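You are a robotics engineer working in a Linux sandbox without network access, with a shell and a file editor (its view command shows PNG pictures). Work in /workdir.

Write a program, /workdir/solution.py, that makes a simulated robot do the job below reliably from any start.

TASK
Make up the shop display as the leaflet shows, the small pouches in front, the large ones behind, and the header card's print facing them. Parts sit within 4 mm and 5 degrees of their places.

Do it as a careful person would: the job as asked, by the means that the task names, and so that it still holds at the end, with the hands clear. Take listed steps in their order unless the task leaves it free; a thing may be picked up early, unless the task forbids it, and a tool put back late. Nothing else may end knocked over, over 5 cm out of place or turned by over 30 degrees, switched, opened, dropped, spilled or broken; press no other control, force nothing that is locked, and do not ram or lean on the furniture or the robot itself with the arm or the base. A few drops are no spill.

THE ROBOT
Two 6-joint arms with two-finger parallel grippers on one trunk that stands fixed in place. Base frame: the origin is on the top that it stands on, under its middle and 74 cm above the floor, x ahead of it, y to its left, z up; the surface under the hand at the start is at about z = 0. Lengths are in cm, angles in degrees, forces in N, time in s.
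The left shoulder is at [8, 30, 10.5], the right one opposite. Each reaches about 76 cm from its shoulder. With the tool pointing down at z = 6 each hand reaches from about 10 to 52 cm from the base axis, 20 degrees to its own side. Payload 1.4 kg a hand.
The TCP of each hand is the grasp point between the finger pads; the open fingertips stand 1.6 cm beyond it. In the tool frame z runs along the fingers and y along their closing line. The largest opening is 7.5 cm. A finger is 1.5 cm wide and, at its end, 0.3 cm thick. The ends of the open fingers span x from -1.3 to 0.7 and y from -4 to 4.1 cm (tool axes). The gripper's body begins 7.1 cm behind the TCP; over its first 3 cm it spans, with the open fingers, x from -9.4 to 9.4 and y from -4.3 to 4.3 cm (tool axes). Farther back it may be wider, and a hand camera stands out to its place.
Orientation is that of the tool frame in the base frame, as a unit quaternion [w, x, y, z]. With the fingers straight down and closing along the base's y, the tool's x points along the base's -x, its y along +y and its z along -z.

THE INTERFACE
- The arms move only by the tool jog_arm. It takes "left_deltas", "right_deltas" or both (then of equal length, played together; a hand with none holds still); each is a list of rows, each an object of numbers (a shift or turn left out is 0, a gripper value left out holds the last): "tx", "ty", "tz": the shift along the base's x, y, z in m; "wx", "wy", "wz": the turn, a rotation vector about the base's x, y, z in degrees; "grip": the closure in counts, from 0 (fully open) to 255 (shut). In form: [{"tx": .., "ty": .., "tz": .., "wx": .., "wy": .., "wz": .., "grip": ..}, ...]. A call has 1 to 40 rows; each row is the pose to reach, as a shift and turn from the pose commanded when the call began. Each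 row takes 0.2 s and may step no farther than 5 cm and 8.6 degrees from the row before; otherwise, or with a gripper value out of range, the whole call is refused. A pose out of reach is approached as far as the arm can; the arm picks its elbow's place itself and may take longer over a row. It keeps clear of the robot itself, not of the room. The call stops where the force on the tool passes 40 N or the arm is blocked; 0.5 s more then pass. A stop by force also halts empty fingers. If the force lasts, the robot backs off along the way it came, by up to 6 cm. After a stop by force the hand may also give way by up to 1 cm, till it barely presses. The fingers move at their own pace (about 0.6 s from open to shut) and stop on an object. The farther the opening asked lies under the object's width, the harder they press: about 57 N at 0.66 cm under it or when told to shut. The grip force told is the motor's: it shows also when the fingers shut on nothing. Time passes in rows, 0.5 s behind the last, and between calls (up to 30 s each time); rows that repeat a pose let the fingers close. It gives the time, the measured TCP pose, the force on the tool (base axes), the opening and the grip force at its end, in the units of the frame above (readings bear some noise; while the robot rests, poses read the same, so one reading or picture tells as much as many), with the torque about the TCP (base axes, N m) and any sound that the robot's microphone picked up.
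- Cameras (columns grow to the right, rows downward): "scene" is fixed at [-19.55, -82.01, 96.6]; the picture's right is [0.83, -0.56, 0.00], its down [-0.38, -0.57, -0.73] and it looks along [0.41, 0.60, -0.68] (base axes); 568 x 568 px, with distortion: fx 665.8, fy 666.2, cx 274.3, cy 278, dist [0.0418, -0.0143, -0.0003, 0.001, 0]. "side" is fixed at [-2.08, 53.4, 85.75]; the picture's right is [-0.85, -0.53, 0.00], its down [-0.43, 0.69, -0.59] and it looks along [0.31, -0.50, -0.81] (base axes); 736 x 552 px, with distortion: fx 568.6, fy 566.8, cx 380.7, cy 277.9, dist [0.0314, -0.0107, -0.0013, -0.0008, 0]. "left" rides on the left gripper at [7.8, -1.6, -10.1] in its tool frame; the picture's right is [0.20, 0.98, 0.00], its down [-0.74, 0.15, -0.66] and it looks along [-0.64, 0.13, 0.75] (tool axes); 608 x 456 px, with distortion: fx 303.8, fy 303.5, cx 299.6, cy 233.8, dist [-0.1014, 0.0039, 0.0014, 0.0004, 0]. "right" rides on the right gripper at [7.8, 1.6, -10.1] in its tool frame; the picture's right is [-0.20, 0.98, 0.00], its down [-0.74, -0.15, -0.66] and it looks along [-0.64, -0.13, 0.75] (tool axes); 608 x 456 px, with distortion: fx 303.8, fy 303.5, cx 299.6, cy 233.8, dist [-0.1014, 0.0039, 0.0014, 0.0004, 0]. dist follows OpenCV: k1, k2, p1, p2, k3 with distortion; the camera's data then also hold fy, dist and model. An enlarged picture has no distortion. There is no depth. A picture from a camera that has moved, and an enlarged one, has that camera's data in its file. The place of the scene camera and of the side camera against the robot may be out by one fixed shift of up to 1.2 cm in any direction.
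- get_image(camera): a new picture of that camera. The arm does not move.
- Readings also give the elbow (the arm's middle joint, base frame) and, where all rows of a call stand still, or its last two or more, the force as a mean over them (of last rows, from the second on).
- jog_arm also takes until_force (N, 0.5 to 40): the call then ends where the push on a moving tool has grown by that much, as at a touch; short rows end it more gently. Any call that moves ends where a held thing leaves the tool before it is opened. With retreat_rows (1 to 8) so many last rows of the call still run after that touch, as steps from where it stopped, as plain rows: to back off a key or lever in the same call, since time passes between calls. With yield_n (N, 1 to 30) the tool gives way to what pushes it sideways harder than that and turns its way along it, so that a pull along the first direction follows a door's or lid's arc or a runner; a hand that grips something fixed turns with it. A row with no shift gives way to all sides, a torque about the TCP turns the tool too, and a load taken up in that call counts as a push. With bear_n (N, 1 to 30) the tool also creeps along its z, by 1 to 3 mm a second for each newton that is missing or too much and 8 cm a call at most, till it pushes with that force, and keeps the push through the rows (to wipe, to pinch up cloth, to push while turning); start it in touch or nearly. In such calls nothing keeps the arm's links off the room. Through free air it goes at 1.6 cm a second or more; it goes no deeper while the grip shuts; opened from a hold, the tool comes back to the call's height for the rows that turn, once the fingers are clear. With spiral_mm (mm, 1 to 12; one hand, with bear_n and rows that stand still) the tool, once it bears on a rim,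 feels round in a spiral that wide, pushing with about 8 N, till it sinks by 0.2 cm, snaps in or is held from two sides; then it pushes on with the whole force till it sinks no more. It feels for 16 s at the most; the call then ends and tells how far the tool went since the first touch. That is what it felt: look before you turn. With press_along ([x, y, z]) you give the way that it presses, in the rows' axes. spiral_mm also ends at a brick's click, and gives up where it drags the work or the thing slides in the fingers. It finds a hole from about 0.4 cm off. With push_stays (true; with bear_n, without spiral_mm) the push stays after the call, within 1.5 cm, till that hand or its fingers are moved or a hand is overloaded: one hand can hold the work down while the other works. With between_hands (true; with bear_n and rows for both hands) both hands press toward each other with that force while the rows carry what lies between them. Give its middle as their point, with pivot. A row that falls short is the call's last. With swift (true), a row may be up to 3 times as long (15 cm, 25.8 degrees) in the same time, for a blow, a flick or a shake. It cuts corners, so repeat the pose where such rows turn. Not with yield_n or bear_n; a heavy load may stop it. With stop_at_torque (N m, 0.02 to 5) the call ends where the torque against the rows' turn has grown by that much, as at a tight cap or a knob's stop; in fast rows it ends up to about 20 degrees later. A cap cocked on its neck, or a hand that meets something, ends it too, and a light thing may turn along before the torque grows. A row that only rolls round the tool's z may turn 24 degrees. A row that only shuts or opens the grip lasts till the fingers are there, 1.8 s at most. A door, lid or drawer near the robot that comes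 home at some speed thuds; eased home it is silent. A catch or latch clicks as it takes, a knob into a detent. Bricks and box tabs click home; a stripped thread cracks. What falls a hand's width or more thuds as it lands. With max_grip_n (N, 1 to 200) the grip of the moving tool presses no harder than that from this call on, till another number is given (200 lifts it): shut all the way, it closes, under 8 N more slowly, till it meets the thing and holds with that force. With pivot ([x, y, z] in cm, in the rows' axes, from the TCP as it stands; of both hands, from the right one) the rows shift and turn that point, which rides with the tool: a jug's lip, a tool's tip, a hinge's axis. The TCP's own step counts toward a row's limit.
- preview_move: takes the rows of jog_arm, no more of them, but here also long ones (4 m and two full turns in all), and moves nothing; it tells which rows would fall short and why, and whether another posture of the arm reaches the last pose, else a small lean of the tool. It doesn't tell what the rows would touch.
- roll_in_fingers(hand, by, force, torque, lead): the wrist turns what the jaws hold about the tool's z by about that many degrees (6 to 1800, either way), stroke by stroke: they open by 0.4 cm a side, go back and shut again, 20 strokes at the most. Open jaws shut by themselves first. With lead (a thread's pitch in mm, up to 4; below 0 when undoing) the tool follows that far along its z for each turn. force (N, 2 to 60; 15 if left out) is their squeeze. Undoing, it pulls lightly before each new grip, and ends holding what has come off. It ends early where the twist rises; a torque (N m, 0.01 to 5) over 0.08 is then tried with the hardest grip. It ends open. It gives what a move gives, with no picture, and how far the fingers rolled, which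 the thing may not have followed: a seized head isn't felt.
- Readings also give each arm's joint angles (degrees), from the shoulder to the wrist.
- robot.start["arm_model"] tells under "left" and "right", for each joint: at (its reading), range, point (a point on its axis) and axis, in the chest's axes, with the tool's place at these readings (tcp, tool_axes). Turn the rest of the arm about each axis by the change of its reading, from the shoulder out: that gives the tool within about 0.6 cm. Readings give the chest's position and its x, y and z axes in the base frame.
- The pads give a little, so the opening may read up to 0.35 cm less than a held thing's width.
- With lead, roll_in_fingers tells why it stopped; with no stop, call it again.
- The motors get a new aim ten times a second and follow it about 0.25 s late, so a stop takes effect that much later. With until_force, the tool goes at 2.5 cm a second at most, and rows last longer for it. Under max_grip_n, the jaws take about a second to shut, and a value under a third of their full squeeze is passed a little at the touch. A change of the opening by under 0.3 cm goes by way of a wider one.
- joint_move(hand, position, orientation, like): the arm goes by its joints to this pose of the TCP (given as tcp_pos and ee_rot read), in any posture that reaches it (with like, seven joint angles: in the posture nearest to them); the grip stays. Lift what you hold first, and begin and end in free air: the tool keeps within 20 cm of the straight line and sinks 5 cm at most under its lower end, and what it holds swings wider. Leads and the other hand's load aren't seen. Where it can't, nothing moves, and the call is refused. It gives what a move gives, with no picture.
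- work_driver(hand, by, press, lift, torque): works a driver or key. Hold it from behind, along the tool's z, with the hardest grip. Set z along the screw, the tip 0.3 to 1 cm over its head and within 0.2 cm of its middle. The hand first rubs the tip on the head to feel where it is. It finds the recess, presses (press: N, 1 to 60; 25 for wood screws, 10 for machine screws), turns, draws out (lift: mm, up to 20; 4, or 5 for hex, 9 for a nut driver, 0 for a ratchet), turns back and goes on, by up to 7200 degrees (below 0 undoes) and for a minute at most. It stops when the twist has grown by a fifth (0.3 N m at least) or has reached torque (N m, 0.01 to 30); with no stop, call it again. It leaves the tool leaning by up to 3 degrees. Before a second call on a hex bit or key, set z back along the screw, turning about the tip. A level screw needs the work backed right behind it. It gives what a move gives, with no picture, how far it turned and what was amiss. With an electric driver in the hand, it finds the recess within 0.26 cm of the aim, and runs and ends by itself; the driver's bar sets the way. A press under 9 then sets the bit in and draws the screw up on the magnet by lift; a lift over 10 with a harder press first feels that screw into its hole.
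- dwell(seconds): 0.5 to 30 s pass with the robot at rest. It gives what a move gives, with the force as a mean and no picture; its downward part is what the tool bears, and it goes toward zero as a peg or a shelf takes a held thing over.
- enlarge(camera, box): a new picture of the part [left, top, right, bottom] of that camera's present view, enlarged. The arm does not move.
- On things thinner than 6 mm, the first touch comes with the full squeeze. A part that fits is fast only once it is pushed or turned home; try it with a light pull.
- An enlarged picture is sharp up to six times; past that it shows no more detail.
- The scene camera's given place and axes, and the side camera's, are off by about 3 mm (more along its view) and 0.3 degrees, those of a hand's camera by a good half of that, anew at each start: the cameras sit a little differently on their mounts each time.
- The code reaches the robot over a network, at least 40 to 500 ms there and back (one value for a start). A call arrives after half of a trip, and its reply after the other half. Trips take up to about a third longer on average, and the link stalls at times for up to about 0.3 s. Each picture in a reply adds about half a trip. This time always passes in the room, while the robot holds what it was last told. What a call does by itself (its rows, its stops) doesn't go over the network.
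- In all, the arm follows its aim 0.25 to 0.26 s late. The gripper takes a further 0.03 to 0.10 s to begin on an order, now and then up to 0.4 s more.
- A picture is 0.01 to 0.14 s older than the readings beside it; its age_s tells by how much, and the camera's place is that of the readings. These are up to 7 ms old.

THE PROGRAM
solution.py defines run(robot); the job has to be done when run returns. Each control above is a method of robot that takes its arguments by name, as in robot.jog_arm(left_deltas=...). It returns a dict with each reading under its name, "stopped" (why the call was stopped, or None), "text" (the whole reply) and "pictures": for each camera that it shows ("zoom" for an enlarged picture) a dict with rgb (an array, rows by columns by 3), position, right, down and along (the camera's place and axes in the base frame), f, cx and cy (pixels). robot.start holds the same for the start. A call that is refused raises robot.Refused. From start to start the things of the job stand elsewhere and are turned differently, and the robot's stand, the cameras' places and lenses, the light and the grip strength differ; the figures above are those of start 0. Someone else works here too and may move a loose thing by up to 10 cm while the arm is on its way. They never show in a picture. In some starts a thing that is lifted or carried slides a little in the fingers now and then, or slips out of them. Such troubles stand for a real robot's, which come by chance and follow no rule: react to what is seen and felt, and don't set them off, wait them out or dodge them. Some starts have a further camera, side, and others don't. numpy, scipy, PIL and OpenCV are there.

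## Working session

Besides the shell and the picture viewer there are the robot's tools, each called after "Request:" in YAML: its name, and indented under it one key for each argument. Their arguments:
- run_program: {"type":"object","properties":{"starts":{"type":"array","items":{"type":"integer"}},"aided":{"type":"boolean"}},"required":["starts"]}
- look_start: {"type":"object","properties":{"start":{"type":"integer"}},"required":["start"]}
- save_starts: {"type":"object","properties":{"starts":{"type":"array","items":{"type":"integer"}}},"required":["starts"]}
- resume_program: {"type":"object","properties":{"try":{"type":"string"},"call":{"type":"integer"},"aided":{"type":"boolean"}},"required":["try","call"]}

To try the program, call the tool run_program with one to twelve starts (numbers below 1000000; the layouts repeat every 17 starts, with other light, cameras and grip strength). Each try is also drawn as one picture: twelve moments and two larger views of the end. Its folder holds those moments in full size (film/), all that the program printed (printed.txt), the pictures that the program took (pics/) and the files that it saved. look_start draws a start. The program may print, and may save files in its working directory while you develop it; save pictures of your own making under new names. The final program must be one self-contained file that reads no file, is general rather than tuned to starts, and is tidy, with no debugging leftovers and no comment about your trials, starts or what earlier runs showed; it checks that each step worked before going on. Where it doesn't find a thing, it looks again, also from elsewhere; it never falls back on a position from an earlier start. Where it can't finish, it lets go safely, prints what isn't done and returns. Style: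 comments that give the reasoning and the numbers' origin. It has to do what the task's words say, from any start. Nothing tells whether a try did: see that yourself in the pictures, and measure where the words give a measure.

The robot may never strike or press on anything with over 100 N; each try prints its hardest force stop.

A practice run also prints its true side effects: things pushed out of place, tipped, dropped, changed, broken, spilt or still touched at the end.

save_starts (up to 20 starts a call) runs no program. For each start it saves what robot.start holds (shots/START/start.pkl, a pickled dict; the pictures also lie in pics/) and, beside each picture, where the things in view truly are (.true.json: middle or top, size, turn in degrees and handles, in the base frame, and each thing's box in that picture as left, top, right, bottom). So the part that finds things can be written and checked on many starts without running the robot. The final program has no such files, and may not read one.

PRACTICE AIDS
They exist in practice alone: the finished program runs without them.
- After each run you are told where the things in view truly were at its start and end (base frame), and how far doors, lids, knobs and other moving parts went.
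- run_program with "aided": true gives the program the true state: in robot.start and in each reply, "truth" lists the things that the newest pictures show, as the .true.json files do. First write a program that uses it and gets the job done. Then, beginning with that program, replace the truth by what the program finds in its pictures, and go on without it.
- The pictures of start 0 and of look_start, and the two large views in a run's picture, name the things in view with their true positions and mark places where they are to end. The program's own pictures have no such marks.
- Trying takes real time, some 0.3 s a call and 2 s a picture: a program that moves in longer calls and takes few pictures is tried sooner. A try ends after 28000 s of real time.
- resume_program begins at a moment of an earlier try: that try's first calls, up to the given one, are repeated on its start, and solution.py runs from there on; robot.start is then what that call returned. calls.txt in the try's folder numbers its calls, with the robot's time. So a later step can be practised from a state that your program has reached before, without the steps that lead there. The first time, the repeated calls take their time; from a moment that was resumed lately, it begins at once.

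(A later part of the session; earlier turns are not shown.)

```bash
cd /workdir && cat src/e_plan.py src/f_arm.py
```

```text
# ------------------------------------------------------------------------ keeping clear

def chain(link, a, b, radius, count):
    return [(link, *p, radius) for p in np.linspace(a, b, count)]


# The arm as spheres (link, x, y, z, radius), sized from pictures of it; link 6 is the tool.
ARM_SPHERES = np.array(
    chain(1, (0, 0, 8), (0, 0, 22), 3.8, 5)
    + chain(2, (0, -2, 0), (0, 2, 0), 3.8, 2) + chain(2, (5, -2, 6), (5, 2, 6), 3.5, 2)
    + chain(2, (9, 0, 6), (24.5, 0, 6), 3.6, 5)
    + chain(3, (4, 0, 4), (7.4, 0, 0), 3.2, 2)
    + [(3, 7.4 + 1.6 * np.cos(a), 1.6 * np.sin(a), z, 1.6) for a in np.arange(6) * np.pi / 3 for z in (5.5, 8.2)]
    + chain(6, (-4.4, 0, -11.5), (-4.4, 0, -16.6), 3.1, 3)
    + [(6, x, y, z, 1.1) for x in np.linspace(-8.5, -0.4, 6) for y in (-3.2, 3.2) for z in (-7.9, -9.3)]
    + [(6, x, y, -8.6, 1.4) for x in (-8.3, -0.6) for y in (-1.1, 1.1)])
# One finger, measured from its pad's face: wedge-shaped, straight on the camera's side.
FINGER_SPHERES = np.array(
    [(0.35, 0.1, 1.3, 0.3), (-0.35, 0.1, 1.3, 0.3), (0.3, 0.2, 0.3, 0.35), (-0.9, 0.2, 0.3, 0.35), (0.2, 0.25, -1.0, 0.45),
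     (-2.0, 0.25, -1.0, 0.45), (0.1, 0.5, -2.5, 0.65), (-3.2, 0.5, -2.5, 0.65), (-1.5, 0.5, -2.5, 0.65),
     (-0.1, 0.8, -4.2, 0.9), (-4.6, 0.8, -4.2, 0.9), (-2.3, 0.8, -4.2, 0.9),
     (-0.5, 1.3, -6.2, 1.3), (-3.2, 1.3, -6.2, 1.3), (-6.0, 1.3, -6.2, 1.3), (-8.7, 1.3, -6.9, 1.3)])
FULL_OPENING = 7.5


def spheres_of(hand, opening=FULL_OPENING, load=()):
    """All spheres of an arm; load holds (x, y, z, radius) rows in the tool frame."""
    side = -1 if hand == "left" else 1
    camera = chain(6, (0.5, 0.6 * side, -11.5), (6, 1.4 * side, -11.3), 0.9, 4) + [(6, 8.5, 1.8 * side, -11.2, 1.9)]
    fingers = [(6, x, s * (y + opening / 2), z, r) for x, y, z, r in FINGER_SPHERES for s in (-1, 1)]
    return np.vstack([ARM_SPHERES, camera, fingers] + [(6, *row) for row in load])


def spheres_in(solid):
    """Rows of (x, y, z, radius) that stand for a carried pouch or card."""
    if isinstance(solid, Round):
        return np.array([(0, 0, z, POUCH_RADIUS) for z in np.linspace(1.5, solid.high[2] - 2, 4)])
    xs, zs = (np.linspace(solid.low[i] + 0.3, solid.high[i] - 0.3, int((solid.high - solid.low)[i] / 2) + 2) for i in (0, 2))
    return np.array([(x, 0, z, 0.4) for i, x in enumerate(xs) for j, z in enumerate(zs)
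                     if x in xs[[0, -1]] or z in zs[[0, -1]] or i % 2 + j % 2 == 0])


def place_spheres(frames, spheres):
    frames = frames[..., spheres[:, 0].astype(int), :3, :]
    return (frames[..., :3] @ spheres[:, 1:4, None])[..., 0] + frames[..., 3]


class Obstacles:
    """The table, boxes (pose, low corner, high corner) and rods (end, end, radius). Where things
    may stand that aren't known yet, the hand has to stay over the height floor."""

    def __init__(self, boxes, rods, floor=0.0):
        frames = np.array([inv(T @ shift(*np.add(low, high) / 2)) for T, low, high in boxes])
        self.axes = frames[:, :3, :3].transpose(2, 1, 0).reshape(3, -1).astype(np.float32)
        self.origin = frames[:, :3, 3].T.ravel().astype(np.float32)
        self.half = np.array([np.subtract(high, low) / 2 for _, low, high in boxes], np.float32).T
        self.start = np.array([rod[0] for rod in rods], np.float32)
        along = np.array([rod[1] for rod in rods], np.float32) - self.start
        self.length, self.along = norm(along), unit(along)
        self.radius, self.floor = np.array([rod[2] for rod in rods], np.float32), floor

    def distance(self, points):
        P = points.reshape(-1, 3).astype(np.float32)
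        out = np.abs(P @ self.axes + self.origin).reshape(len(P), 3, -1) - self.half
        boxes = np.sqrt((np.maximum(out, 0) ** 2).sum(1)) + np.minimum(out.max(1), 0)
        t = P @ self.along.T - (self.start * self.along).sum(1)
        u = np.clip(t, 0, self.length)
        square = (P * P).sum(1)[:, None] - 2 * P @ self.start.T + (self.start ** 2).sum(1) - 2 * t * u + u * u
        rods = np.sqrt(np.maximum(square, 0)) - self.radius
        return np.minimum(P[:, 2], np.minimum(boxes.min(1), rods.min(1))).reshape(points.shape[:-1])


class Planner:
    """Ways through joint space that keep one arm, with its load, clear of the obstacles."""

    def __init__(self, arm, spheres, obstacles):
        self.arm, self.spheres, self.obstacles = arm, spheres, obstacles
        self.outer = spheres[:, 0] >= 3

    def gaps(self, q):
        """Each sphere's place, and its distances from the obstacles, the floor and its own arm. The robot
        goes by its readings in keeping off itself, and wants 1.3 cm more than it needs at the shoulder."""
        P = place_spheres(links(self.arm.base, q), self.spheres)
        frames, foot = links(self.arm.nominal, q - self.arm.errors[:6]), self.arm.nominal[:3, 3]
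        read, own = place_spheres(frames, self.spheres), np.inf
        shoulder, elbow = frames[..., 1, None, :3, 3], frames[..., 2, None, :3, 3]
        for a, b, radius in ((foot * (1, 1, 0), foot, 5.0), (shoulder, 0.75 * shoulder + 0.25 * elbow, 5.1), (shoulder, elbow, 3.8)):
            u = np.clip(((read - a) * (b - a)).sum(-1) / ((b - a) ** 2).sum(-1), 0, 1)
            own = np.minimum(own, norm(read - a - u[..., None] * (b - a)) - radius - self.arm.shyness)
        outer = np.where(self.outer, [P[..., 2] - self.obstacles.floor, own], np.inf)
        return P, np.stack([self.obstacles.distance(P), *outer], -2) - self.spheres[:, 4]

    def clearance(self, q):
        return self.gaps(q)[1].min((-2, -1))

    def way(self, start, goal, margin):
        """Corner angles from start to goal, or None. The margin holds but for the ends, where a sphere
        that is nearer than that has to gain room as it moves away."""
        ends = [self.gaps(q) for q in (start, goal)]

        def clear(q):
            (P, gaps), need = self.gaps(q), margin
            for there, gap in ends:
                away = norm(P - there)[:, None]
                need = np.minimum(need, gap - 0.15 + 0.08 * away + 0.015 * away ** 2)
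            return (gaps >= need).all() and usual_posture(q).all()

        def free(a, b):
            # The weights are each joint's longest lever, so nothing moves over 1.2 cm a step.
            q = np.linspace(a, b, int(norm((b - a) * (55, 55, 42, 32, 28, 16)) / 1.2) + 2)
            return clear(q[4::9] if len(q) > 4 else q) and clear(q)

        if free(start, goal):
            return [start, goal]
        trees = [[[start]], [[goal]]]
        for attempt in range(2000):
            grown, other = trees[attempt % 2], trees[1 - attempt % 2]
            route = grown[RNG.integers(len(grown)) if attempt > 40 else 0]
            # Most ways round lead over things, so new corners lean toward a raised arm.
            step = RNG.normal(size=6) * (0.3, 0.2, 0.2, 0.3, 0.3, 0.5) + (0, -0.25, 0, -0.1, 0, 0)
            q = np.clip(route[-1] + step * RNG.uniform(0.3, 1.15) ** 2, *(self.arm.limits + (4 * DEG, -4 * DEG)).T)
            if not free(route[-1], q):
                continue
            grown.append(route + [q])
            for rest in sorted(other, key=lambda r: norm(r[-1] - q))[:3]:
                if free(q, rest[-1]):
                    corners = (grown[-1] + rest[::-1])[::1 if attempt % 2 == 0 else -1]
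                    short, i = [start], 0
                    while i < len(corners) - 1:
                        i = next(j for j in range(len(corners) - 1, i, -1)
                                 if j == i + 1 or free(corners[i], corners[j]))
                        short.append(corners[i])
                    return short
        return None


def usual_posture(q):
    """Rows give tool poses, and the robot finds the same angles for them only away from the
    stretched elbow and with the wrist ahead of the arm's foot."""
    slope = q[..., 1] + q[..., 2]
    ahead = (SHOULDER + UPPER_ARM * np.sin(q[..., 1]) + FOREARM[0] * np.cos(slope) + FOREARM[1] * np.sin(slope)
             + WRIST * np.cos(slope + q[..., 3]))
    return (ahead > 5) & (q[..., 2] > -66 * DEG)
# ------------------------------------------------------------------------------- the arms

class Arm:
    """An arm with its gripper and camera. Its readings are out by degrees, so it keeps a model of
    their errors; angles q, the tool's pose and all goals are the true ones by that model."""

    # Spread of the errors: the joints' zeros, the twist of the arm's foot, that of the camera's mount.
    ERRORS = np.r_[np.array([1.2, 1.2, 1.2, 3.5, 2.5, 2.5]) * DEG, 1.8, 1.0, 0.7, np.array([0.5, 1.2, 0.3]) * DEG,
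                   [0.25] * 3, [0.2 * DEG] * 3]
    # What the model leaves over: the gears' play and the links' sag.
    REST = spread(0.08, 0.2)

    def __init__(self, robot, hand):
        self.robot, self.hand, self.nominal = robot, hand, ARM_BASE[hand]
        self.note(robot.start)
        self.home, self.command = self.reading, forward(self.nominal, self.reading)
        self.lens = View(robot.start["pictures"][hand])
        self.mount = inv(self.command) @ self.lens.T
        self.lens.cover_gripper(self.command, FULL_OPENING)
        self.lead, self.wanted, self.shyness = np.zeros(6), self.reading, 0.0
        self.sightings, self.calibrated = [], False
        self.calibrate()

    def note(self, reply):
        R = Rotation.from_quat(np.roll(reply[f"{self.hand}_ee_rot"], -1)).as_matrix()
        self.reply, self.opening = reply, reply[f"{self.hand}_opening"]
        self.reading = inverse(self.nominal, pose(R, reply[f"{self.hand}_tcp_pos"]))

    @property
    def q(self):
        return self.reading + self.errors[:6]

    @property
    def aim(self):
        return self.wanted + self.errors[:6]

    @property
    def pose(self):
        return forward(self.base, self.q)

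    def angles(self, T):
        return inverse(self.base, T)

    def room(self, q):
        """Angle left to the nearest joint limit; negative if beyond one or out of reach. The
        elbow's last degrees add little reach, so they count for less."""
        room = np.minimum(q - self.limits[:, 0], self.limits[:, 1] - q).min(-1)
        return np.where(usual_posture(q), np.minimum(room, 0.3 * (q[..., 2] + 62 * DEG)), -1.0)

    # The model of its errors

    def camera(self, reading, errors=None):
        errors = self.errors if errors is None else errors
        base = twist(errors[6:12], self.nominal[:3, 3]) @ self.nominal
        return forward(base, reading + errors[:6]) @ self.mount @ twist(errors[12:], np.zeros(3))

    def sensitivity(self, reading):
        """The camera's twist for one standard deviation of each error."""
        T = self.camera(reading)
        return np.stack([difference(T, self.camera(reading, self.errors + step)) for step in np.diag(self.ERRORS / 100)], 1) * 100

    def calibrate(self):
        """Fit the errors to the sightings (reading, camera pose, information). Besides, the tool
        is within about a centimetre of its reading in the starting posture."""
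        self.errors = np.zeros(len(self.ERRORS))
        for step in range(8):
            J, T = self.sensitivity(self.home), self.camera(self.home)
            lever = (T @ inv(self.mount) - T)[:3, 3]
            J = J[:3] + np.cross(J[3:].T, lever).T
            miss = forward(self.nominal, self.home)[:3, 3] - T[:3, 3] - lever
            A, b = np.eye(len(self.ERRORS)) + J.T @ J, J.T @ miss - self.errors / self.ERRORS
            for reading, T, information in self.sightings:
                J, miss = self.sensitivity(reading), difference(self.camera(reading), T)
                W = np.linalg.solve(np.eye(6) + information @ self.REST, information)
                if step > 2:
                    W = W / (1 + miss @ W @ miss / 20)
                A, b = A + J.T @ W @ J, b + J.T @ W @ miss
            self.errors = self.errors + np.linalg.solve(A, b) * self.ERRORS
        self.doubt = np.linalg.inv(A)
        self.base = twist(self.errors[6:12], self.nominal[:3, 3]) @ self.nominal
        # The robot keeps its readings within their ranges; the hard stops lie 2 degrees past those.
        self.limits = LIMITS + np.clip(self.errors[:6, None], (-2 * DEG, -np.inf), (np.inf, 2 * DEG))

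    # Looking

    def look(self):
        picture = self.robot.get_image(camera=self.hand)["pictures"][self.hand]
        self.reading = inverse(self.nominal, picture_pose(picture) @ inv(self.mount))
        view = View(picture, self.camera(self.reading))
        view.cover_gripper(self.pose, self.opening, 0.2 if self.sightings else 0.4)
        return view

    def preview(self, q):
        """The camera as it would stand at these angles, for telling what it would show."""
        self.lens.T = self.camera(q - self.errors[:6])
        return self.lens

    def looking_at(self, target, nearest, farthest, count=1500):
        """Random reachable angles from which the camera has the target over the fingers."""
        offset = target - self.base[:3, 3]
        tools = pointing(np.arctan2(offset[1], offset[0]) + RNG.normal(size=count) * 50 * DEG,
                         RNG.uniform(-15, 85, count) * DEG, RNG.normal(size=count) * 15 * DEG)
        sight = unit(np.c_[RNG.uniform(-0.2, 0.2, count), RNG.uniform(-0.3, -0.05, count), np.ones(count)])
        local = apply(self.mount, sight * RNG.uniform(nearest, farthest, (count, 1)))
        tools[:, :3, 3] = target - np.einsum("ijk,ik->ij", tools[:, :3, :3], local)
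        q = self.angles(tools)
        return q[(self.room(q) > 8 * DEG) & (np.abs(q[:, 4]) < 60 * DEG)]

    # Moving

    def jog(self, poses, **extra):
        rows = [dict(zip(("tx", "ty", "tz", "wx", "wy", "wz"),
                         (difference(self.command, T) / np.repeat((100, DEG), 3)).tolist()), **extra) for T in poses]
        try:
            self.note(self.robot.jog_arm(**{f"{self.hand}_deltas": rows}))
        except self.robot.Refused as refusal:
            raise Trouble(f"a move was refused: {refusal}") from refusal
        self.command = poses[-1]
        stopped, short = self.reply["stopped"], "out of reach" in self.reply["text"]
        if stopped or short:
            self.shyness += 0.5 * ("would meet" in self.reply["text"])
            self.resume()
            raise Surprise(f"the {self.hand} arm {stopped}") if stopped else Trouble(f"the {self.hand} arm fell short")

    def resume(self):
        """When a call ends early, the commanded pose isn't known; a move to where the tool is sets it."""
        self.command, self.lead, self.wanted = forward(self.nominal, self.reading), np.zeros(6), self.reading
        position, orientation, like = (list(self.reply[f"{self.hand}_{key}"]) for key in ("tcp_pos", "ee_rot", "joint angles"))
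        with suppress(self.robot.Refused):
            self.note(self.robot.joint_move(hand=self.hand, position=position, orientation=orientation, like=like))

    def follow(self, corners, pace=3.6):
        """Go through these angles, at most pace cm a row. The arm is a quarter second late, so
        each sharp corner is held for a row."""
        def commands(q):
            return forward(self.nominal, np.clip(q - self.errors[:6] + self.lead, *LIMITS.T))

        corners, poses = np.array(corners), []
        bends = np.r_[(unit(np.diff(corners[:-1], axis=0)) * unit(np.diff(corners[1:], axis=0))).sum(1) < 0.9, False]
        for a, b, bend in zip(corners, corners[1:], bends):
            fine = commands(np.linspace(a, b, 13))
            steps = np.array([difference(A, B) for A, B in zip(fine, fine[1:])])
            count = int(12 * max(norm(steps[:, :3]).max() / pace, norm(steps[:, 3:]).max() / (1.9 * pace * DEG))) + 1
            poses += [*commands(np.linspace(a, b, count + 1)[1:])] + [fine[-1]] * int(bend)
        poses[:1] = between(self.command, poses[0], 4.8, 8.3 * DEG)
        # In 22 rows the tool turns by less than half a turn, which a rotation vector can tell.
        for first in range(0, len(poses), 22):
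            self.jog(poses[first:first + 22])
        self.wanted = corners[-1] - self.errors[:6]

    def line(self, *goals, pace=1.0):
        """Straight from the last aim through the tool poses."""
        poses = [forward(self.base, self.aim)]
        for goal in goals:
            poses += between(poses[-1], goal, pace * 0.95, pace * 1.8 * DEG)
        q = self.angles(np.array(poses))
        if self.room(q).min() < -1.5 * DEG:
            raise Trouble(f"out of the {self.hand} arm's reach")
        self.follow(q, pace)

    def miss(self, points):
        """How far these points of the tool frame are from where the aim puts them; height matters less."""
        return norm((apply(self.pose, points) - apply(forward(self.base, self.aim), points)) * (1, 1, 0.6)).max()

    def settle(self, points, tolerance=0.08, tries=4):
        """Friction leaves each joint some tenths of a degree short, so add what is missing to the
        command till the points are there."""
        for _ in range(tries):
            if self.miss(points) < tolerance:
                break
            self.lead = np.clip(self.lead + self.aim - self.q, -1.2 * DEG, 1.2 * DEG)
            self.follow([self.aim] * 3)

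    def relax(self):
        """Command the pose that it is in, so that it stops pressing and won't jump."""
        self.lead = np.zeros(6)
        self.follow([self.q] * 2)

    def grip(self, opening):
        self.jog([self.command] * 3, grip=round(255 * (1 - opening / FULL_OPENING)))

    def column(self, T, height, pivot=(0, 0, 0)):
        """Angles for rising straight up from the tool pose T. Higher up the wrist can't point
        straight down, so the tool tilts outward, about the pivot (tool frame), as far as it must."""
        angles, tilt, centre = [self.angles(T)], 0.0, apply(T, pivot)
        axis = np.cross(unit((centre - self.base[:3, 3]) * (1, 1, 0)), UP)
        for z in np.linspace(0, height, int(height) + 2)[1:]:
            tilts = tilt + np.arange(0, 6, 0.5) * DEG
            q = self.angles(np.array([twist(np.r_[z * UP, axis * angle], centre) @ T for angle in tilts]))
            usable = np.flatnonzero(self.room(q) >= min(self.room(angles[0]), 4 * DEG))
            if not len(usable):
                break
            tilt = tilts[usable[0]]
            angles.append(q[usable[0]])
        return angles
```

```bash
cd /workdir && cat src/g_bench.py src/h_survey.py
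```

```text
# ------------------------------------------------------------------------- what is where

class Thing:
    """A solid, placed in the frame of what carries it: tray, rack, an arm, or None for the table.
    goal is its place in the tray, and origin the carrier and place that it was last taken from."""

    def __init__(self, name, solid, goal=None, carrier=None, local=None):
        self.name, self.solid, self.goal, self.carrier, self.local = name, solid, goal, carrier, local
        self.round, self.origin, self.failures = isinstance(solid, Round), None, 0

    @property
    def held(self):
        return isinstance(self.carrier, Arm)

    @property
    def placed(self):
        return isinstance(self.carrier, Thing) and self.carrier.solid is TRAY

    @property
    def known(self):
        return self.local is not None and (not isinstance(self.carrier, Thing) or self.carrier.known)

    @property
    def pose(self):
        return self.local if self.carrier is None else self.carrier.pose @ self.local

    @property
    def standing(self):
        """Its pose if it stood upright on what carries it."""
        return self.pose @ inv(self.local) @ upright(self.local)

    def put(self, T, carrier=None):
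        self.carrier, self.local = carrier, T if carrier is None else inv(carrier.pose) @ T

    def points(self, T=None):
        """A lattice over its bounding box."""
        lattice = list(itertools.product(*np.linspace(self.solid.low, self.solid.high, 3).T))
        return apply(self.pose if T is None else T, lattice)


def models(things):
    return [(thing.solid, thing.pose) for thing in things if thing.known]


def in_sight(view, points, others):
    """Which of the points the camera has in its picture, with none of the others before them."""
    return view.shows(points)[1] & in_front(others, view.eye, points)


def behind(eye, points, centres, radii):
    """Which of the points are hidden from the eye by spheres; there may be a stack of sets of those."""
    along = (centres - eye) @ unit(points - eye).T
    return ((norm(centres - eye)[..., None] ** 2 - along ** 2 < radii[:, None] ** 2) & (along < norm(points - eye))).any(-2)


RIM = np.array([(x, y, TRAY_HEIGHT) for x in np.linspace(-13, 13, 5) for y in np.linspace(-10, 10, 5) if abs(x) > 12 or abs(y) > 9])
TRAY_BOXES = [((-TRAY_X, -TRAY_Y, 0), (TRAY_X, TRAY_Y, FLOOR)), ((-TRAY_X, -TRAY_Y, 0), (TRAY_X, WALL - TRAY_Y, TRAY_HEIGHT)),
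              ((-TRAY_X, SLOT_Y - 0.5, 0), (TRAY_X, TRAY_Y, TRAY_HEIGHT)),
              ((-TRAY_X, -TRAY_Y, 0), (WALL - TRAY_X, TRAY_Y, TRAY_HEIGHT)), ((TRAY_X - WALL, -TRAY_Y, 0), (TRAY_X, TRAY_Y, TRAY_HEIGHT))]
RACK_BOXES = [((-7.4, -10.2, 0), (7.4, 10.2, RACK_FLOOR))] + [((x, -10, 0), (x + 2.1, 10, RACK_FLOOR + RACK_DEPTH)) for x in (-6.8, 4.7)]
# The leaflet stands with its foot near the back wall; the side wall is over 54 cm to its left.
WALL_BOXES = [((LEAFLET_FOOT + 1, -150, 0), (60, 150, 150)), ((-150, 54, 0), (60, 100, 150))]
TALLEST = {"pouch": 11.0, "card": 17.5}


class Bench:
    """The things and the arms: where they are, and the moves and looks that keep that known."""

    def __init__(self, robot):
        self.robot, self.arms = robot, [Arm(robot, hand) for hand in ARM_BASE]
        self.lenses = {name: View(picture) for name, picture in robot.start["pictures"].items() if name not in ARM_BASE}
        self.tray, self.rack, self.leaflet = Thing("tray", TRAY), Thing("rack", RACK), Thing("leaflet", LEAFLET)
        goals = [shift(x, ROW_Y[1], FLOOR) @ turn(2, np.pi / 2) for x in CROSS_X] + [shift(0, y, FLOOR) for y in (*GUIDE_Y, SLOT_Y)]
        names = [f"short divider {n}" for n in (1, 2, 3)] + [f"long divider {n}" for n in (2, 1)] + ["header card"]
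        self.cards = [Thing(name, solid, goal, self.rack, T) for name, goal, (solid, T) in zip(names, goals, RACKED)]
        self.pouches = [Thing(f"{size} {word} pouch", make_pouch(height, colour), shift(x, y, FLOOR))
                        for size, height, y in zip(("small", "medium", "large"), POUCH_HEIGHTS, ROW_Y)
                        for (colour, word), x in zip(COLOURS.items(), COLUMN_X)]
        self.header, self.things = self.cards[-1], [self.tray, self.rack, self.leaflet] + self.cards + self.pouches

    def other(self, arm):
        return self.arms[arm is self.arms[0]]

    def group(self, carrier):
        return [thing for thing in self.things if thing is carrier or thing.carrier is carrier]

    def but(self, things):
        return models(thing for thing in self.things if thing not in things)

    # Keeping clear

    def spheres(self, arm, opening=None):
        load = [(*apply(thing.local, row[:3]), row[3]) for thing in self.group(arm) for row in spheres_in(thing.solid)]
        return spheres_of(arm.hand, arm.opening if opening is None else opening, load)

    def body(self, arm, q=None):
        """Centres and radii of the arm's spheres."""
        spheres = self.spheres(arm)
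        return place_spheres(links(arm.base, arm.q if q is None else q), spheres), spheres[:, 4]

    def obstacles(self, arm, leave_out=(), postures=None, floor=0.0):
        """All that the arm could meet; the other arm as it stands, or in the given postures."""
        other, boxes = self.other(arm), []
        rods = MAST + [(other.base[:3, 3] * (1, 1, 0), other.base[:3, 3], 5.0)]
        for q in [other.q] if postures is None else postures:
            # The robot keeps its arms 2.5 cm apart of itself.
            rods += [(centre, centre, radius + 2.5 + arm.shyness) for centre, radius in zip(*self.body(other, q)) if radius > 0.8]
        for thing in self.things:
            if not thing.known or thing in leave_out or thing.carrier is arm:
                continue
            if thing.round:
                rods.append((*apply(thing.pose, [UP, UP * (thing.solid.high[2] - POUCH_RADIUS)]), POUCH_RADIUS))
            elif thing in (self.tray, self.rack):
                boxes += [(thing.pose, *box) for box in (TRAY_BOXES if thing is self.tray else RACK_BOXES)]
            elif thing is self.leaflet:
                boxes.append((thing.pose @ turn(1, LEAFLET_LEAN), (-0.8, -LEAFLET_HALF - 0.5, 0), (1, LEAFLET_HALF + 0.5, LEAFLET_LENGTH + 0.5)))
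                boxes.append((thing.pose, (7, -LEAFLET_HALF, 0), (LEAFLET_FOOT, LEAFLET_HALF, 10)))
                boxes += [(thing.pose, *box) for box in WALL_BOXES]
            else:
                boxes.append((thing.pose, thing.solid.low, thing.solid.high))
        # Behind the arms' feet nothing is in any picture.
        boxes.append((np.eye(4), (-60, -150, 0), (-25, 150, 150)))
        return Obstacles(boxes, rods, floor)

    def floor(self):
        """How high the hands must stay for the sake of things not found yet."""
        return max([TALLEST["pouch" if thing.round else "card"] for thing in self.cards + self.pouches if not thing.known] + [0])

    def planner(self, arm, floor=0.0, **choices):
        return Planner(arm, self.spheres(arm), self.obstacles(arm, floor=max(floor, self.floor()), **choices))

    def travel(self, arm, goals, margin=2.0, floor=0.0):
        """Go to the first of the goal angles to which there is a way."""
        planner = self.planner(arm, floor)
        for q, share in itertools.product(goals[:3], (1, 0.55)):
            corners = planner.way(arm.q, q, margin * share)
            if corners:
                arm.lead = np.zeros(6)
                return arm.follow(corners)
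        raise NoWay(f"no clear way for the {arm.hand} arm")

    def park(self, arm, points, weights=1.0, postures=()):
        """Raise the arm to where it hides least of the points from the fixed cameras, and is clear
        of the other arm in these postures too."""
        side = np.sign(arm.nominal[1, 3])
        q = np.array([(side * swing, *rest, 0, 0) for swing in range(-30, 76, 13)
                      for rest in ((-35, 35, 20), (-55, 30, 30), (-35, 0, 50), (-15, 0, 30))]) * DEG
        q = q[arm.room(q) > 0]
        clearance = self.planner(arm, TALLEST["card"], postures=[self.other(arm).q, *postures]).clearance(q)
        centres, radii = self.body(arm, q)
        cost = 2 * np.maximum(5 - clearance, 0) + 0.01 * norm(q - arm.q)
        for lens in self.lenses.values():
            cost += (behind(lens.eye, points, centres, radii + 1.5) * weights).mean(1)
        self.travel(arm, q[cost.argsort()], 3.0)

    # Looking

    def cover(self, view, own=None):
        for arm in self.arms:
            spheres = spheres_of(arm.hand, arm.opening)
            spheres = spheres[spheres[:, 0] <= 2] if arm is own else spheres
            view.cover_spheres(place_spheres(links(arm.base, arm.q), spheres), spheres[:, 4] + (0.4 if arm.sightings else 1.2))
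        for a, b, radius in MAST + [(arm.base[:3, 3] * (1, 1, 0), arm.base[:3, 3] + (1, 0, 6), 4.5) for arm in self.arms]:
            view.cover_spheres(np.linspace(a, b, 20), [radius] * 20)
        return view

    def look(self, arm):
        return self.cover(arm.look(), arm)

    def fixed_views(self, points=None):
        """New pictures of the fixed cameras; given points, enlargements from those that have them."""
        views = []
        for name, lens in self.lenses.items():
            if points is None:
                picture = self.robot.get_image(camera=name)["pictures"][name]
            elif lens.shows(points)[1].mean() > 0.6:
                pixels = lens.project(points)[0]
                box = np.clip([pixels.min(0) - 8, pixels.max(0) + 8], 0, (lens.width, lens.height))
                picture = self.robot.enlarge(camera=name, box=box.ravel().astype(int).tolist())["pictures"]["zoom"]
            else:
                continue
            views.append(self.cover(View(picture, lens.T)))
            views[-1].lens = lens
        return views

    def register(self, view, covariance):
        """Put a picture's camera where the tray in it says that it is."""
        group = self.group(self.tray)
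        fit = Fit([view], models(group), self.but(group), view.eye, covariance)
        if fit.firm:
            view.T = inv(fit.M) @ view.T
        return fit

    def register_near(self, view):
        """The same for a camera that is out by only some millimetres at the tray."""
        R = np.eye(6)
        R[:3, 3:] = np.cross(np.eye(3), view.eye - self.tray.pose[:3, 3]).T
        return self.register(view, R @ spread(0.5, 0.6) @ R.T)

    def follow_up(self, views, thing, covariance):
        """Fit a thing that stands on the table, with all in it, near where it was last seen; True if it
        is there. A jolt tips the header over in the rack, up to 5 degrees either way, so that is fitted apart."""
        def fitted(things, leeway, search=True):
            return Fit(views, models(things), self.but(things), things[0].pose[:3, 3], leeway, search)

        group, before, search = self.group(thing), (thing.local, self.header.local), True
        thing.put(flatten(thing.pose))
        if thing is self.rack is self.header.carrier:
            thing.put(fitted(group[:-1], covariance).M @ thing.pose)
            self.header.local = upright(self.header.local)
            self.header.put(fitted([self.header], spread((0.3, 0.05, 0.05), (3, 0.1, 0.2), self.header.pose)).M @ self.header.pose, thing)
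            search = False
        fit = fitted(group, covariance, search)
        thing.put(fit.M @ thing.pose)
        if not fit.firm:
            thing.local, self.header.local = before
        return fit.firm

    def viewpoints(self, arm, points, leave_out, reach=(22, 36), merit=None, postures=()):
        """Angles, in free air, from which the hand's camera sees the points, best first. The other arm
        is to be in the postures meanwhile, and in the last of them for the picture."""
        postures = [self.other(arm).q, *postures]
        q = np.vstack([arm.q, arm.looking_at(points.mean(0), *np.add(reach, max(self.floor() - TALLEST["pouch"], 0)))])
        q = q[self.planner(arm, TALLEST["pouch"], postures=postures).clearance(q) > (3 if arm.sightings else 5)][:120]
        others, scores = self.but(leave_out), []
        blockers = place_spheres(links(self.other(arm).base, postures[-1]), ARM_SPHERES), ARM_SPHERES[:, 4] + 1
        for angles in q:
            view = arm.preview(angles)
            seen = in_sight(view, points, others) & ~behind(view.eye, points, *blockers)
            scores.append(seen.mean() ** 2 * (merit(angles, view) if merit else 1) / (1 + 0.05 * norm(angles - arm.q)))
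        return q[np.argsort(scores)[::-1]]
# ----------------------------------------------------------------------- finding it all

TABLE_PLACES = {"tray": grid((12, 56), (-24, 42), 2), "rack": grid((10, 72), (-20, 66), 2),
                "leaflet": grid((36, 76), (-24, 50), 2.5), "pouch": grid((0, 68), (-52, 36), 1.2)}
WORK_AREA = grid((10, 60), (-40, 60), 5) + 3 * UP
# A pouch in clear view of one camera gains 60 to 125.
SEEN_POUCH = 35


class Surveyor(Bench):
    """Finds the things in the fixed cameras' pictures, and with the hands' where those don't do."""

    def get_ready(self):
        self.locate_leaflet([self.cover(View(self.robot.start["pictures"][name])) for name in self.lenses])
        # A hand may start right beside things, so it first goes straight up.
        for arm in self.arms:
            arm.follow(arm.column(arm.pose, 26 - arm.pose[2, 3]), 2.0)

    def survey(self):
        """Find everything that isn't in a hand."""
        # What the hands see from where they are tells why a thing wasn't found there.
        near = [] if any(thing.held for thing in self.things) else [self.look(arm) for arm in self.arms if arm.calibrated]
        views = self.overview()
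        self.locate_leaflet(views)
        self.locate_tray(views)
        self.locate_rack(views + near)
        self.locate_pouches(views + near)
        # What contradicts the models now is the room's or the light's doing, and no news later.
        self.news(views)
        for arm in self.arms:
            if not arm.calibrated:
                self.calibrate(arm)
        self.complete(views + near)

    def news(self, views):
        """Raster cells that contradict the models and haven't done so before."""
        count = 0
        for view, odd in zip(views, Survey(views).contradictions(self.but(()))):
            count += (odd & ~view.lens.clutter).sum()
            view.lens.clutter |= cv2.dilate(odd.astype(np.uint8), np.ones((3, 3))) > 0
        return count

    def glance(self):
        """Has anything been moved? A pouch that has, by 4 cm, gives 20 to 400 cells."""
        if self.news(self.fixed_views()) > 18:
            raise Surprise("something has been moved")

    def overview(self, points=WORK_AREA, before=()):
        """Fixed pictures with the arms out of the way, most of all of what was hidden before."""
        weights = 0.15 ** sum(view.shows(points)[1] for view in before)
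        for arm in self.arms:
            self.park(arm, points, weights)
        return self.fixed_views()

    def locate_leaflet(self, views):
        _, T = find_leaflet(views, TABLE_PLACES["leaflet"], [])
        fitted, fit = best_fitting(views, [T], [(LEAFLET, np.eye(4))], [], spread((0.8, 0.8, 0.6), (0.4, 0.4, 1.5)))
        self.leaflet.put(fitted if fit.good else T)

    def locate_tray(self, views):
        """The tray fixes the frame of all else: the cameras are put where it shows them to be."""
        group, before = self.group(self.tray), [self.tray.pose] if self.arms[0].calibrated else []
        contents = [(TRAY, np.eye(4))] + [(thing.solid, thing.local) for thing in group[1:]]
        for _ in range(3):
            survey, others = Survey(views), self.but(group)
            T, _ = find_tray(survey, survey.layer(others), TABLE_PLACES["tray"], contents, others, before)
            zooms = self.fixed_views(self.tray.points(T)) or views
            # Once its front is known for sure, that is the side which faces the same way as before.
            ways = [way for way in (T, T @ turn(2, np.pi)) if all(way[:3, 1] @ old[:3, 1] >= 0 for old in before)]
            T, fit = best_fitting(zooms, ways, contents, others, spread(0.7, (0.4, 0.4, 1.5)))
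            if fit.firm and fit.expected > 300:
                break
            views += self.overview(before=views)
        if not fit.firm:
            raise Surprise("the tray can't be found")
        self.tray.put(T)
        for zoom in zooms:
            self.register(zoom, spread(1.0, 0.3))
            zoom.lens.T = zoom.T
        for view in views:
            view.T = view.lens.T

    def locate_rack(self, views):
        group, survey, before = self.group(self.rack), Survey(views), [self.rack.pose] if self.rack.known else []
        contents = [(RACK, np.eye(4))] + [(card.solid, card.local) for card in group[1:]]
        others = self.but(group)
        T, fit = find_rack(survey, survey.layer(others), TABLE_PLACES["rack"], contents, others, before)
        if fit.firm:
            return self.rack.put(T)
        close_ups = [view for view in views if view.lens is None] + self.fixed_views(self.rack.points(T))
        for T in before + [T]:
            self.rack.put(T)
            if any(self.follow_up([view], self.rack, ROUGH) for view in close_ups):
                return self.rack.put(flatten(self.rack.pose))
        # An empty rack is hard to make out, and too low to be in the way.
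        self.rack.local = None if group[1:] else before[0]

    def locate_pouches(self, views):
        """Those outside the tray. One that shows too little is put down as not found."""
        loose, survey = [pouch for pouch in self.pouches if pouch.carrier is None], Survey(views)
        found = find_pouches(survey, survey.layer(self.but(loose)), TABLE_PLACES["pouch"], [pouch.solid for pouch in loose])
        for pouch, (gain, place) in zip(loose, found):
            pouch.local = shift(*place) if gain > SEEN_POUCH else None

    def complete(self, views):
        """Look with the hands for what is still missing, where the pictures so far showed least."""
        points = grid((4, 68), (-48, 64), 4) + 3 * UP
        points = points[self.obstacles(self.arms[0], postures=[]).distance(points) > 1]
        tried = np.ones(len(points))
        for _ in range(6):
            # The pouches stand together, and the rack is to the left of the tray.
            if not self.rack.known:
                locate, near, far = self.locate_rack, [self.tray.pose[:3, 3] + (5, 30, 0)], 25
            elif not all(pouch.known for pouch in self.pouches):
                locate, near, far = self.locate_pouches, [thing.pose[:3, 3] for thing in [self.tray] + self.pouches if thing.known], 8
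            else:
                return
            need = (tried * np.exp(-norm(points[:, None] - near).min(1) / far)
                    * 0.3 ** sum(in_sight(view, points, self.but(())) for view in views))
            patches = norm(points[:, None] - points) < 11
            patch = patches[(patches @ need).argmax()]
            tried[patch] *= 0.3
            arm = self.arms[int(points[patch, 1].mean() < 0)]
            self.travel(arm, self.viewpoints(arm, points[patch], (), (28, 42)), 3, TALLEST["pouch"])
            views.append(self.look(arm))
            locate(views)

    def calibrate(self, arm):
        """Learn the arm's errors from looks at the tray, each from where the model is least sure."""
        def gain(q, view):
            J = arm.sensitivity(q - arm.errors[:6])
            return np.linalg.slogdet(np.eye(6) + np.linalg.solve(2 * arm.REST, J @ arm.doubt @ J.T))[1]

        arm.sightings, front = [], 0
        arm.calibrate()
        for _ in range(12):
            goals = self.viewpoints(arm, apply(self.tray.pose, RIM), [self.tray], merit=gain)
            self.travel(arm, goals, 3 if arm.sightings else 4.5, TALLEST["pouch"])
            view = self.look(arm)
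            J = arm.sensitivity(arm.reading)
            self.register(view, 2.5 * J @ arm.doubt @ J.T + 4 * arm.REST)
            fit = self.register(view, 9 * arm.REST)
            if fit.firm:
                arm.sightings.append((arm.reading, view.T, fit.information))
                arm.calibrate()
                # From this near, the slot and the labels tell front from back beyond doubt.
                back = Fit([view], [(TRAY, self.tray.pose @ turn(2, np.pi))], self.but([self.tray]), view.eye, arm.REST, False)
                front += fit.share - back.share
            if len(arm.sightings) == 6:
                if front < 0:
                    self.tray.put(self.tray.pose @ turn(2, np.pi))
                self.park(arm, WORK_AREA)
                self.glance()
                arm.calibrated = True
                return
        raise Surprise(f"the {arm.hand} hand's camera doesn't find the tray")
```

```bash
cd /workdir && cat src/i_choose.py src/k_job.py
```

```text
# ------------------------------------------------------------- choosing grips and hands

# grip: the tool in the thing's frame. before, after: the thing's bearing (yaw, lean) where it is
# taken and where it is left; after is None if it has to change hands first. place: a spot on the
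# table, or None for its goal.
Plan = namedtuple("Plan", "cost arm grip before after place")
DEPTH = TRAY_HEIGHT - FLOOR


def grips_of(thing):
    """Ways to hold it, and what speaks against each: a long lever and a slanting tool."""
    top = thing.solid.high[2]
    if thing.round:
        # The pads then lie on the band, where the pouch is a plain cylinder.
        rows = [(0, top - 2.0, 0, tilt) for tilt in (-10, *range(0, 73, 8))]
    elif thing.solid is HEADER:
        rows = itertools.product((-11.2, -10, -8.5, -7, -5, -2.5, 0, 2.5, 5, 7, 8.5, 10, 11.2),
                                 (5, 7, 9, 10, 11.1, 12.2, 13.5, 15), (0, 180), range(-100, 101, 10))
    else:
        # Between the slots, and 1.9 cm deep: that is 4 mm short of the rack's pegs.
        rows = itertools.product((-9.5, -3.2, 3.2, 9.5) if thing.solid is LONG else (-6.2, -0.8, 0, 0.8, 6.2),
                                 [top - 0.3], (0, 180), range(-24, 49, 8))
    x, z, yaw, tilt = np.array(list(rows), float).T
    grips = shifts(np.c_[x, 0 * x, z]) @ pointing(yaw * DEG, tilt * DEG)
    costs = (tilt / (70 if thing.solid is HEADER else 25)) ** 2 + (x / 9) ** 2
    if not thing.round:
        # The card has to stay a centimetre before the gripper's body and the camera's bracket.
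        local = np.array([apply(inv(grip), spheres_in(thing.solid)[:, :3]) for grip in grips])
        x, z = local[..., 0], local[..., 2]
        costs[((z < -5.2) & (x > -11) & (x < 2) | (z < -8.2) & (x > -11) & (x < 11.5)).any(1)] = np.inf
    return grips[np.isfinite(costs)], costs[np.isfinite(costs)]


def bearings(thing, taking):
    """A pouch may face any way and a divider either way. Cards may lean a little, which helps
    the wrist and gets the gripper's body past the header."""
    if thing.round:
        return np.array([(yaw, 0) for yaw in range(0, 360, 15)]) * DEG
    return np.array(list(itertools.product((0,) if taking or thing.solid is HEADER else (0, 180), (0, -3, 3, -9, 9)))) * DEG


def depth_at(thing, taking):
    """How deep it sits where it is taken or left."""
    return RACK_DEPTH if taking and not thing.placed else DEPTH


def posed(thing, T, taking, bearing, height):
    """The thing at T, turned to its bearing and raised. A slot has 1 mm of play, so a card can
    lean the more, the less of it is in; it is left standing upright."""
    most = 0.1 / max(depth_at(thing, taking) - height, 0.5) * (1 if taking else np.clip(height - 0.5, 0, 1))
    return shift(z=height) @ T @ turn(2, bearing[..., 0]) @ turn(0, np.clip(bearing[..., 1], -most, most))


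def backing(arm, thing, tools):
    """The tool poses from which the open hand comes to these, and to which it goes back. They
    tilt outward where wrist or elbow can't do otherwise."""
    if thing.solid is HEADER or thing.held and thing.carrier is not arm:
        backed = tools @ shift(z=-8)
    else:
        # Over a pouch the fingertips are then higher than any other pouch.
        height = np.maximum(13.3 - tools[..., 2, 3], 4.8) if thing.round else np.full(tools.shape[:-2], 5.5)
        backed = shifts(height[..., None] * UP) @ tools
    flat = backed.reshape(-1, 4, 4)
    step = Rotation.from_rotvec(5 * DEG * np.cross(unit((flat[:, :3, 3] - arm.base[:3, 3]) * (1, 1, 0)), UP)).as_matrix()
    for _ in range(5):
        q = arm.angles(flat)
        short = ~((q[:, 3] < arm.limits[3, 1] - 5 * DEG) & (q[:, 2] > -42 * DEG))
        flat[short, :3, :3] = step[short] @ flat[short, :3, :3]
    return flat.reshape(backed.shape)


def gape(thing, taking):
    """The fingers' opening round it: wide for finding it, narrow among others in the tray."""
    wide, narrow = (6.8, 5.8) if thing.round else (4.5, 2.6) if thing.solid is HEADER else (2.2, 1.5)
    return wide if taking and not thing.placed else narrow


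def hands_apart(hand, grips, other_hand, other_grip):
    """The gap between two hands that hold one card, for each of the first hand's grips."""
    a, b = (spheres[spheres[:, 0] == 6, 1:] for spheres in (spheres_of(hand, 4.5), spheres_of(other_hand, 4.5)))
    centres = apply(other_grip, b[:, :3])
    return np.array([(norm(apply(grip, a[:, None, :3]) - centres) - a[:, None, 3] - b[:, 3]).min() for grip in grips])


class Chooser(Surveyor):
    """Works out which hand takes a thing, and how, so that it can also set it down."""

    def source(self, thing, plan, height=0.0):
        return posed(thing, thing.standing, True, plan.before, height)

    def target(self, thing, plan, height=0.0):
        return posed(thing, self.tray.pose @ thing.goal if plan.place is None else plan.place, False, plan.after, height)

    def rate(self, arm, thing, T, grips, taking):
        """For each grip on the thing at T, its least cost from near obstacles and joint limits,
        and the bearing that gives it. After failures, chance has a say, so that others get tried."""
        choices, depth = bearings(thing, taking), depth_at(thing, taking)
        low, middle, high = (posed(thing, T, taking, choices, height)[:, None] @ grips for height in (0, depth / 2, depth + 1))
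        q = arm.angles(np.stack([low, middle, high, backing(arm, thing, low)]))
        room, costs = arm.room(q).min(0), np.full(low.shape[:2], np.inf)
        within = room > (1.2 if taking else 2.5) * DEG
        if within.any():
            planner = Planner(arm, spheres_of(arm.hand, gape(thing, taking)), self.obstacles(arm, [thing], postures=[]))
            clearance = np.min([planner.clearance(part[within]) for part in (q[0], q[2], q[3], (q[0] + q[3]) / 2)], 0)
            costs[within] = (np.where(clearance > 0.1, 1.5 * np.maximum(1.5 - clearance, 0) ** 2, np.inf)
                             + np.maximum(1.5 - room[within] / (8 * DEG), 0) ** 2 + np.maximum(4 - room[within] / DEG, 0))
        costs += (choices[:, 1, None] / (9 * DEG)) ** 2 + RNG.uniform(0, max(thing.failures - 1, 0), costs.shape)
        return costs.min(0), choices[costs.argmin(0)]

    def takings(self, arm, thing, T):
        """Grips, their costs and the bearings for taking it from T."""
        grips, costs = grips_of(thing)
        cost, before = self.rate(arm, thing, T, grips, True)
        return grips, costs + cost, before

    def best_plan(self, arm, thing, takings, place=None):
        grips, costs, before = takings
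        cost, after = self.rate(arm, thing, self.tray.pose @ thing.goal if place is None else place, grips, False)
        best = (costs + cost).argmin()
        return Plan(costs[best] + cost[best], arm, grips[best], before[best], after[best], place)

    def plan(self, thing):
        """The best plan to bring it to its goal. A pouch may be set down on the way, for the other
        hand or for another grip, and a card may change hands in the air."""
        if thing.held:
            takings = {thing.carrier: (inv(thing.local)[None], np.zeros(1), np.zeros((1, 2)))}
        else:
            takings = {arm: self.takings(arm, thing, thing.standing) for arm in self.arms}
        plans = [self.best_plan(arm, thing, takings[arm]) for arm in takings]
        first = min(takings, key=lambda arm: takings[arm][1].min())
        grips, costs, before = takings[first]
        if not thing.round:
            best = costs.argmin()
            plans.append(Plan(costs[best] + 20, first, grips[best], before[best], None, None))
        elif min(plan.cost for plan in plans) > 3.5:
            for place in self.free_spots(thing, first):
                there = self.best_plan(first, thing, takings[first], place)
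                if np.isfinite(there.cost):
                    onward = min(self.best_plan(arm, thing, self.takings(arm, thing, place)).cost for arm in self.arms)
                    plans.append(there._replace(cost=there.cost + min(onward, 20) + 1.5))
        plan = min(plans, key=lambda plan: plan.cost)
        if not np.isfinite(plan.cost):
            raise Trouble(f"no hand can bring the {thing.name} to its place")
        return plan

    def free_spots(self, thing, arm):
        """Spots in good reach of both arms, between things that are known to stand on the table."""
        feet = [other.pose[:2, 3] for other in self.things if other.known] + [base[:2, 3] for base in ARM_BASE.values()]
        hull, spots = ConvexHull(feet).equations, grid((10, 50), (-36, 36), 2)
        spots = spots[(spots[:, :2] @ hull[:, :2].T + hull[:, 2] < 0).all(1) & (norm(spots - thing.pose[:3, 3]) > 5)]
        room = self.obstacles(arm, [thing], postures=[]).distance(spots + 4.5 * UP)
        reach = np.max([np.abs(norm(spots[:, :2] - base[:2, 3]) - 36) for base in ARM_BASE.values()], 0)
        costs, chosen = np.where(room > 4.2, reach, np.inf), []
        while len(chosen) < 10 and np.isfinite(costs.min()):
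            chosen.append(spots[costs.argmin()])
            costs[norm(spots - chosen[-1]) < 5] = np.inf
        return shifts(np.reshape(chosen, (-1, 3)))

    def meeting(self, card):
        """A pose in the air, and a grip, for the other hand to take over a card: a grip with which
        it can put the card in, or else one that leaves room for a better grip of the first hand."""
        giver, taker = card.carrier, self.other(card.carrier)
        grips, costs = grips_of(card)
        onward = {arm: costs + self.rate(arm, card, self.tray.pose @ card.goal, grips, False)[0] for arm in self.arms}
        apart = hands_apart(taker.hand, grips, giver.hand, inv(card.local))
        fallback = costs + 10 + onward[giver].min()
        fallback[hands_apart(taker.hand, grips, giver.hand, grips[onward[giver].argmin()]) < 4.5] = np.inf
        costs = np.minimum(onward[taker], fallback) + np.where(apart > 3.5, 0.3 * np.maximum(7 - apart, 0), np.inf)
        chosen = [i for i in costs.argsort()[:60] if np.isfinite(costs[i])]
        grips, costs = grips[chosen], costs[chosen]

        # Random postures of the giver that hold the card over the table, between the arms.
        q = RNG.uniform((-80, -60, -40, -78, -70, -108), (80, 60, 75, 78, 70, 108), (40000, 6)) * DEG
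        poses = forward(giver.base, q) @ card.local
        middles = poses[:, :3, 3] + poses[:, :3, 2] * card.solid.high[2] / 2
        poses = poses[((middles > (18, -20, 20)) & (middles < (52, 25, 45))).all(1)][:2500]
        gives = giver.angles(np.stack([poses @ inv(card.local) @ shift(z=z) for z in (0, -8)], 1))
        usable = giver.room(gives).min(1) > 8 * DEG
        usable[usable] = self.planner(giver, TALLEST["pouch"], postures=[]).clearance(gives[usable, 0]) > 3
        poses, gives = poses[usable], gives[usable]
        takes = taker.angles(np.stack([poses[:, None] @ grips @ shift(z=z) for z in (0, -8)], 2))
        room = np.minimum(taker.room(takes).min(2), giver.room(gives).min(1)[:, None])
        costs = np.where(room > 8 * DEG, costs + 15 * DEG / np.abs(room) + slant(poses)[:, None], np.inf)
        for i, j in zip(*np.unravel_index(costs.argsort(None)[:600], costs.shape)):
            planner = Planner(taker, spheres_of(taker.hand, 4.5), self.obstacles(taker, [card], gives[i], TALLEST["pouch"]))
            if (np.isfinite(costs[i, j]) and planner.clearance(takes[i, j]).min() > 1
                    and self.planner(giver, TALLEST["pouch"], postures=[]).clearance(gives[i, 1]) > 1):
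                return gives[i, 0], takes[i, j], grips[j]
        raise Trouble(f"the hands can't pass on the {card.name}")
# --------------------------------------------------------------------------------- the job

def offset(thing):
    """How far its middle is from its place in the tray, or infinity if it leans by over 3.5 degrees."""
    if not thing.placed or slant(thing.local) > 3.5 * DEG:
        return np.inf
    middle = UP * thing.solid.high[2] / 2
    return norm(apply(thing.local, middle) - apply(thing.goal, middle))


class Worker(Handler):
    """Goes through the leaflet's steps, and gets over what goes wrong on the way."""

    def __init__(self, robot):
        super().__init__(robot)
        # The divider next to the header goes first, while the header still leans away from it.
        self.order = [self.cards[i] for i in (4, 3, 0, 1, 2)] + self.pouches + [self.header]
        self.doubtful = True

    def persist(self, step, thing=None, tries=8):
        """Do a step; after any trouble get clear, look things over if need be, and try again."""
        for attempt in range(tries):
            try:
                if attempt:
                    self.get_clear()
                if self.doubtful:
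                    self.survey()
                    self.doubtful = False
                return step()
            except FAULTS as trouble:
                print(f"{trouble}; trying again" if attempt < tries - 1 else trouble)
                self.doubtful |= isinstance(trouble, Surprise) or attempt % 3 == 2
                if thing:
                    thing.failures += 1
        raise GiveUp

    def get_clear(self):
        for thing in self.order:
            if thing.held and not in_fingers(thing, thing.carrier.opening):
                (thing.carrier, thing.local), self.doubtful = thing.origin, True
        for arm in self.arms:
            arm.relax()
            if not self.group(arm) and arm.opening < 1.2:
                arm.grip(1.5)
        for arm in self.arms:
            self.lift(arm)

    def place(self, thing, tolerance):
        """Till it is in its place. The pictures are good to a millimetre, so that much is kept in
        hand of the 4 mm; after two more tries a little less will do."""
        def step():
            for stage in range(6):
                if offset(thing) < max(tolerance, 0.32 * (stage > 2)):
                    return
                if not thing.known:
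                    raise Surprise(f"the {thing.name} can't be found")
                self.move(thing)
            raise Trouble(f"the {thing.name} doesn't get to its place")

        self.persist(step, thing)

    def check(self):
        """Measure all that is in the tray, from both hands and the fixed cameras."""
        points, views = np.vstack([thing.points() for thing in self.group(self.tray)]), []
        for arm in self.arms:
            self.park(self.other(arm), points)
            self.travel(arm, self.viewpoints(arm, points, self.group(self.tray), (24, 34), lambda _, view: 0.1 - view.T[2, 2]),
                        floor=TALLEST["pouch"])
            views.append(self.look(arm))
        self.park(self.arms[1], points)
        self.glance()
        views = [view for view in views + self.fixed_views(points) if self.register_near(view).firm]
        if not views:
            raise Surprise("the tray isn't where it was")
        for thing in self.group(self.tray)[1:]:
            self.inspect(thing, views)

    def work(self):
        self.get_ready()
        # The header would be in the way of putting a pouch right, so there is a check before it too.
        for steps in (self.order[:-1], self.order):
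            for tolerance in (0.25, 0.32, 0.32):
                due = [thing for thing in steps if offset(thing) >= 0.32]
                if not due:
                    break
                for thing in due:
                    self.place(thing, tolerance)
                self.persist(self.check, tries=3)

    def let_go_safely(self):
        """What is still in a hand goes back down where it came from."""
        with suppress(*FAULTS):
            self.get_clear()
        for thing in self.order:
            if thing.held:
                arm, (carrier, local) = thing.carrier, thing.origin
                T = local if carrier is None else carrier.pose @ local
                turned = T @ turn(2, np.arange(0, 360, 15 if thing.round else 180) * DEG) @ inv(thing.local)
                tool = turned[arm.room(arm.angles(turned)).argmax()]
                with suppress(*FAULTS):
                    self.travel(arm, arm.column(tool, 6.0)[:2:-1])
                    arm.line(tool, pace=0.5)
                with suppress(*FAULTS):
                    self.let_go(thing, carrier)
        for arm in self.arms:
            with suppress(*FAULTS):
                self.park(arm, WORK_AREA)


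def run(robot):
    worker = Worker(robot)
    with suppress(GiveUp, *FAULTS):
        worker.work()
    undone = [thing.name for thing in worker.order if offset(thing) > 0.4]
    if undone:
        worker.let_go_safely()
        print("Not done:", ", ".join(undone))
    else:
        print("The display is made up.")
```

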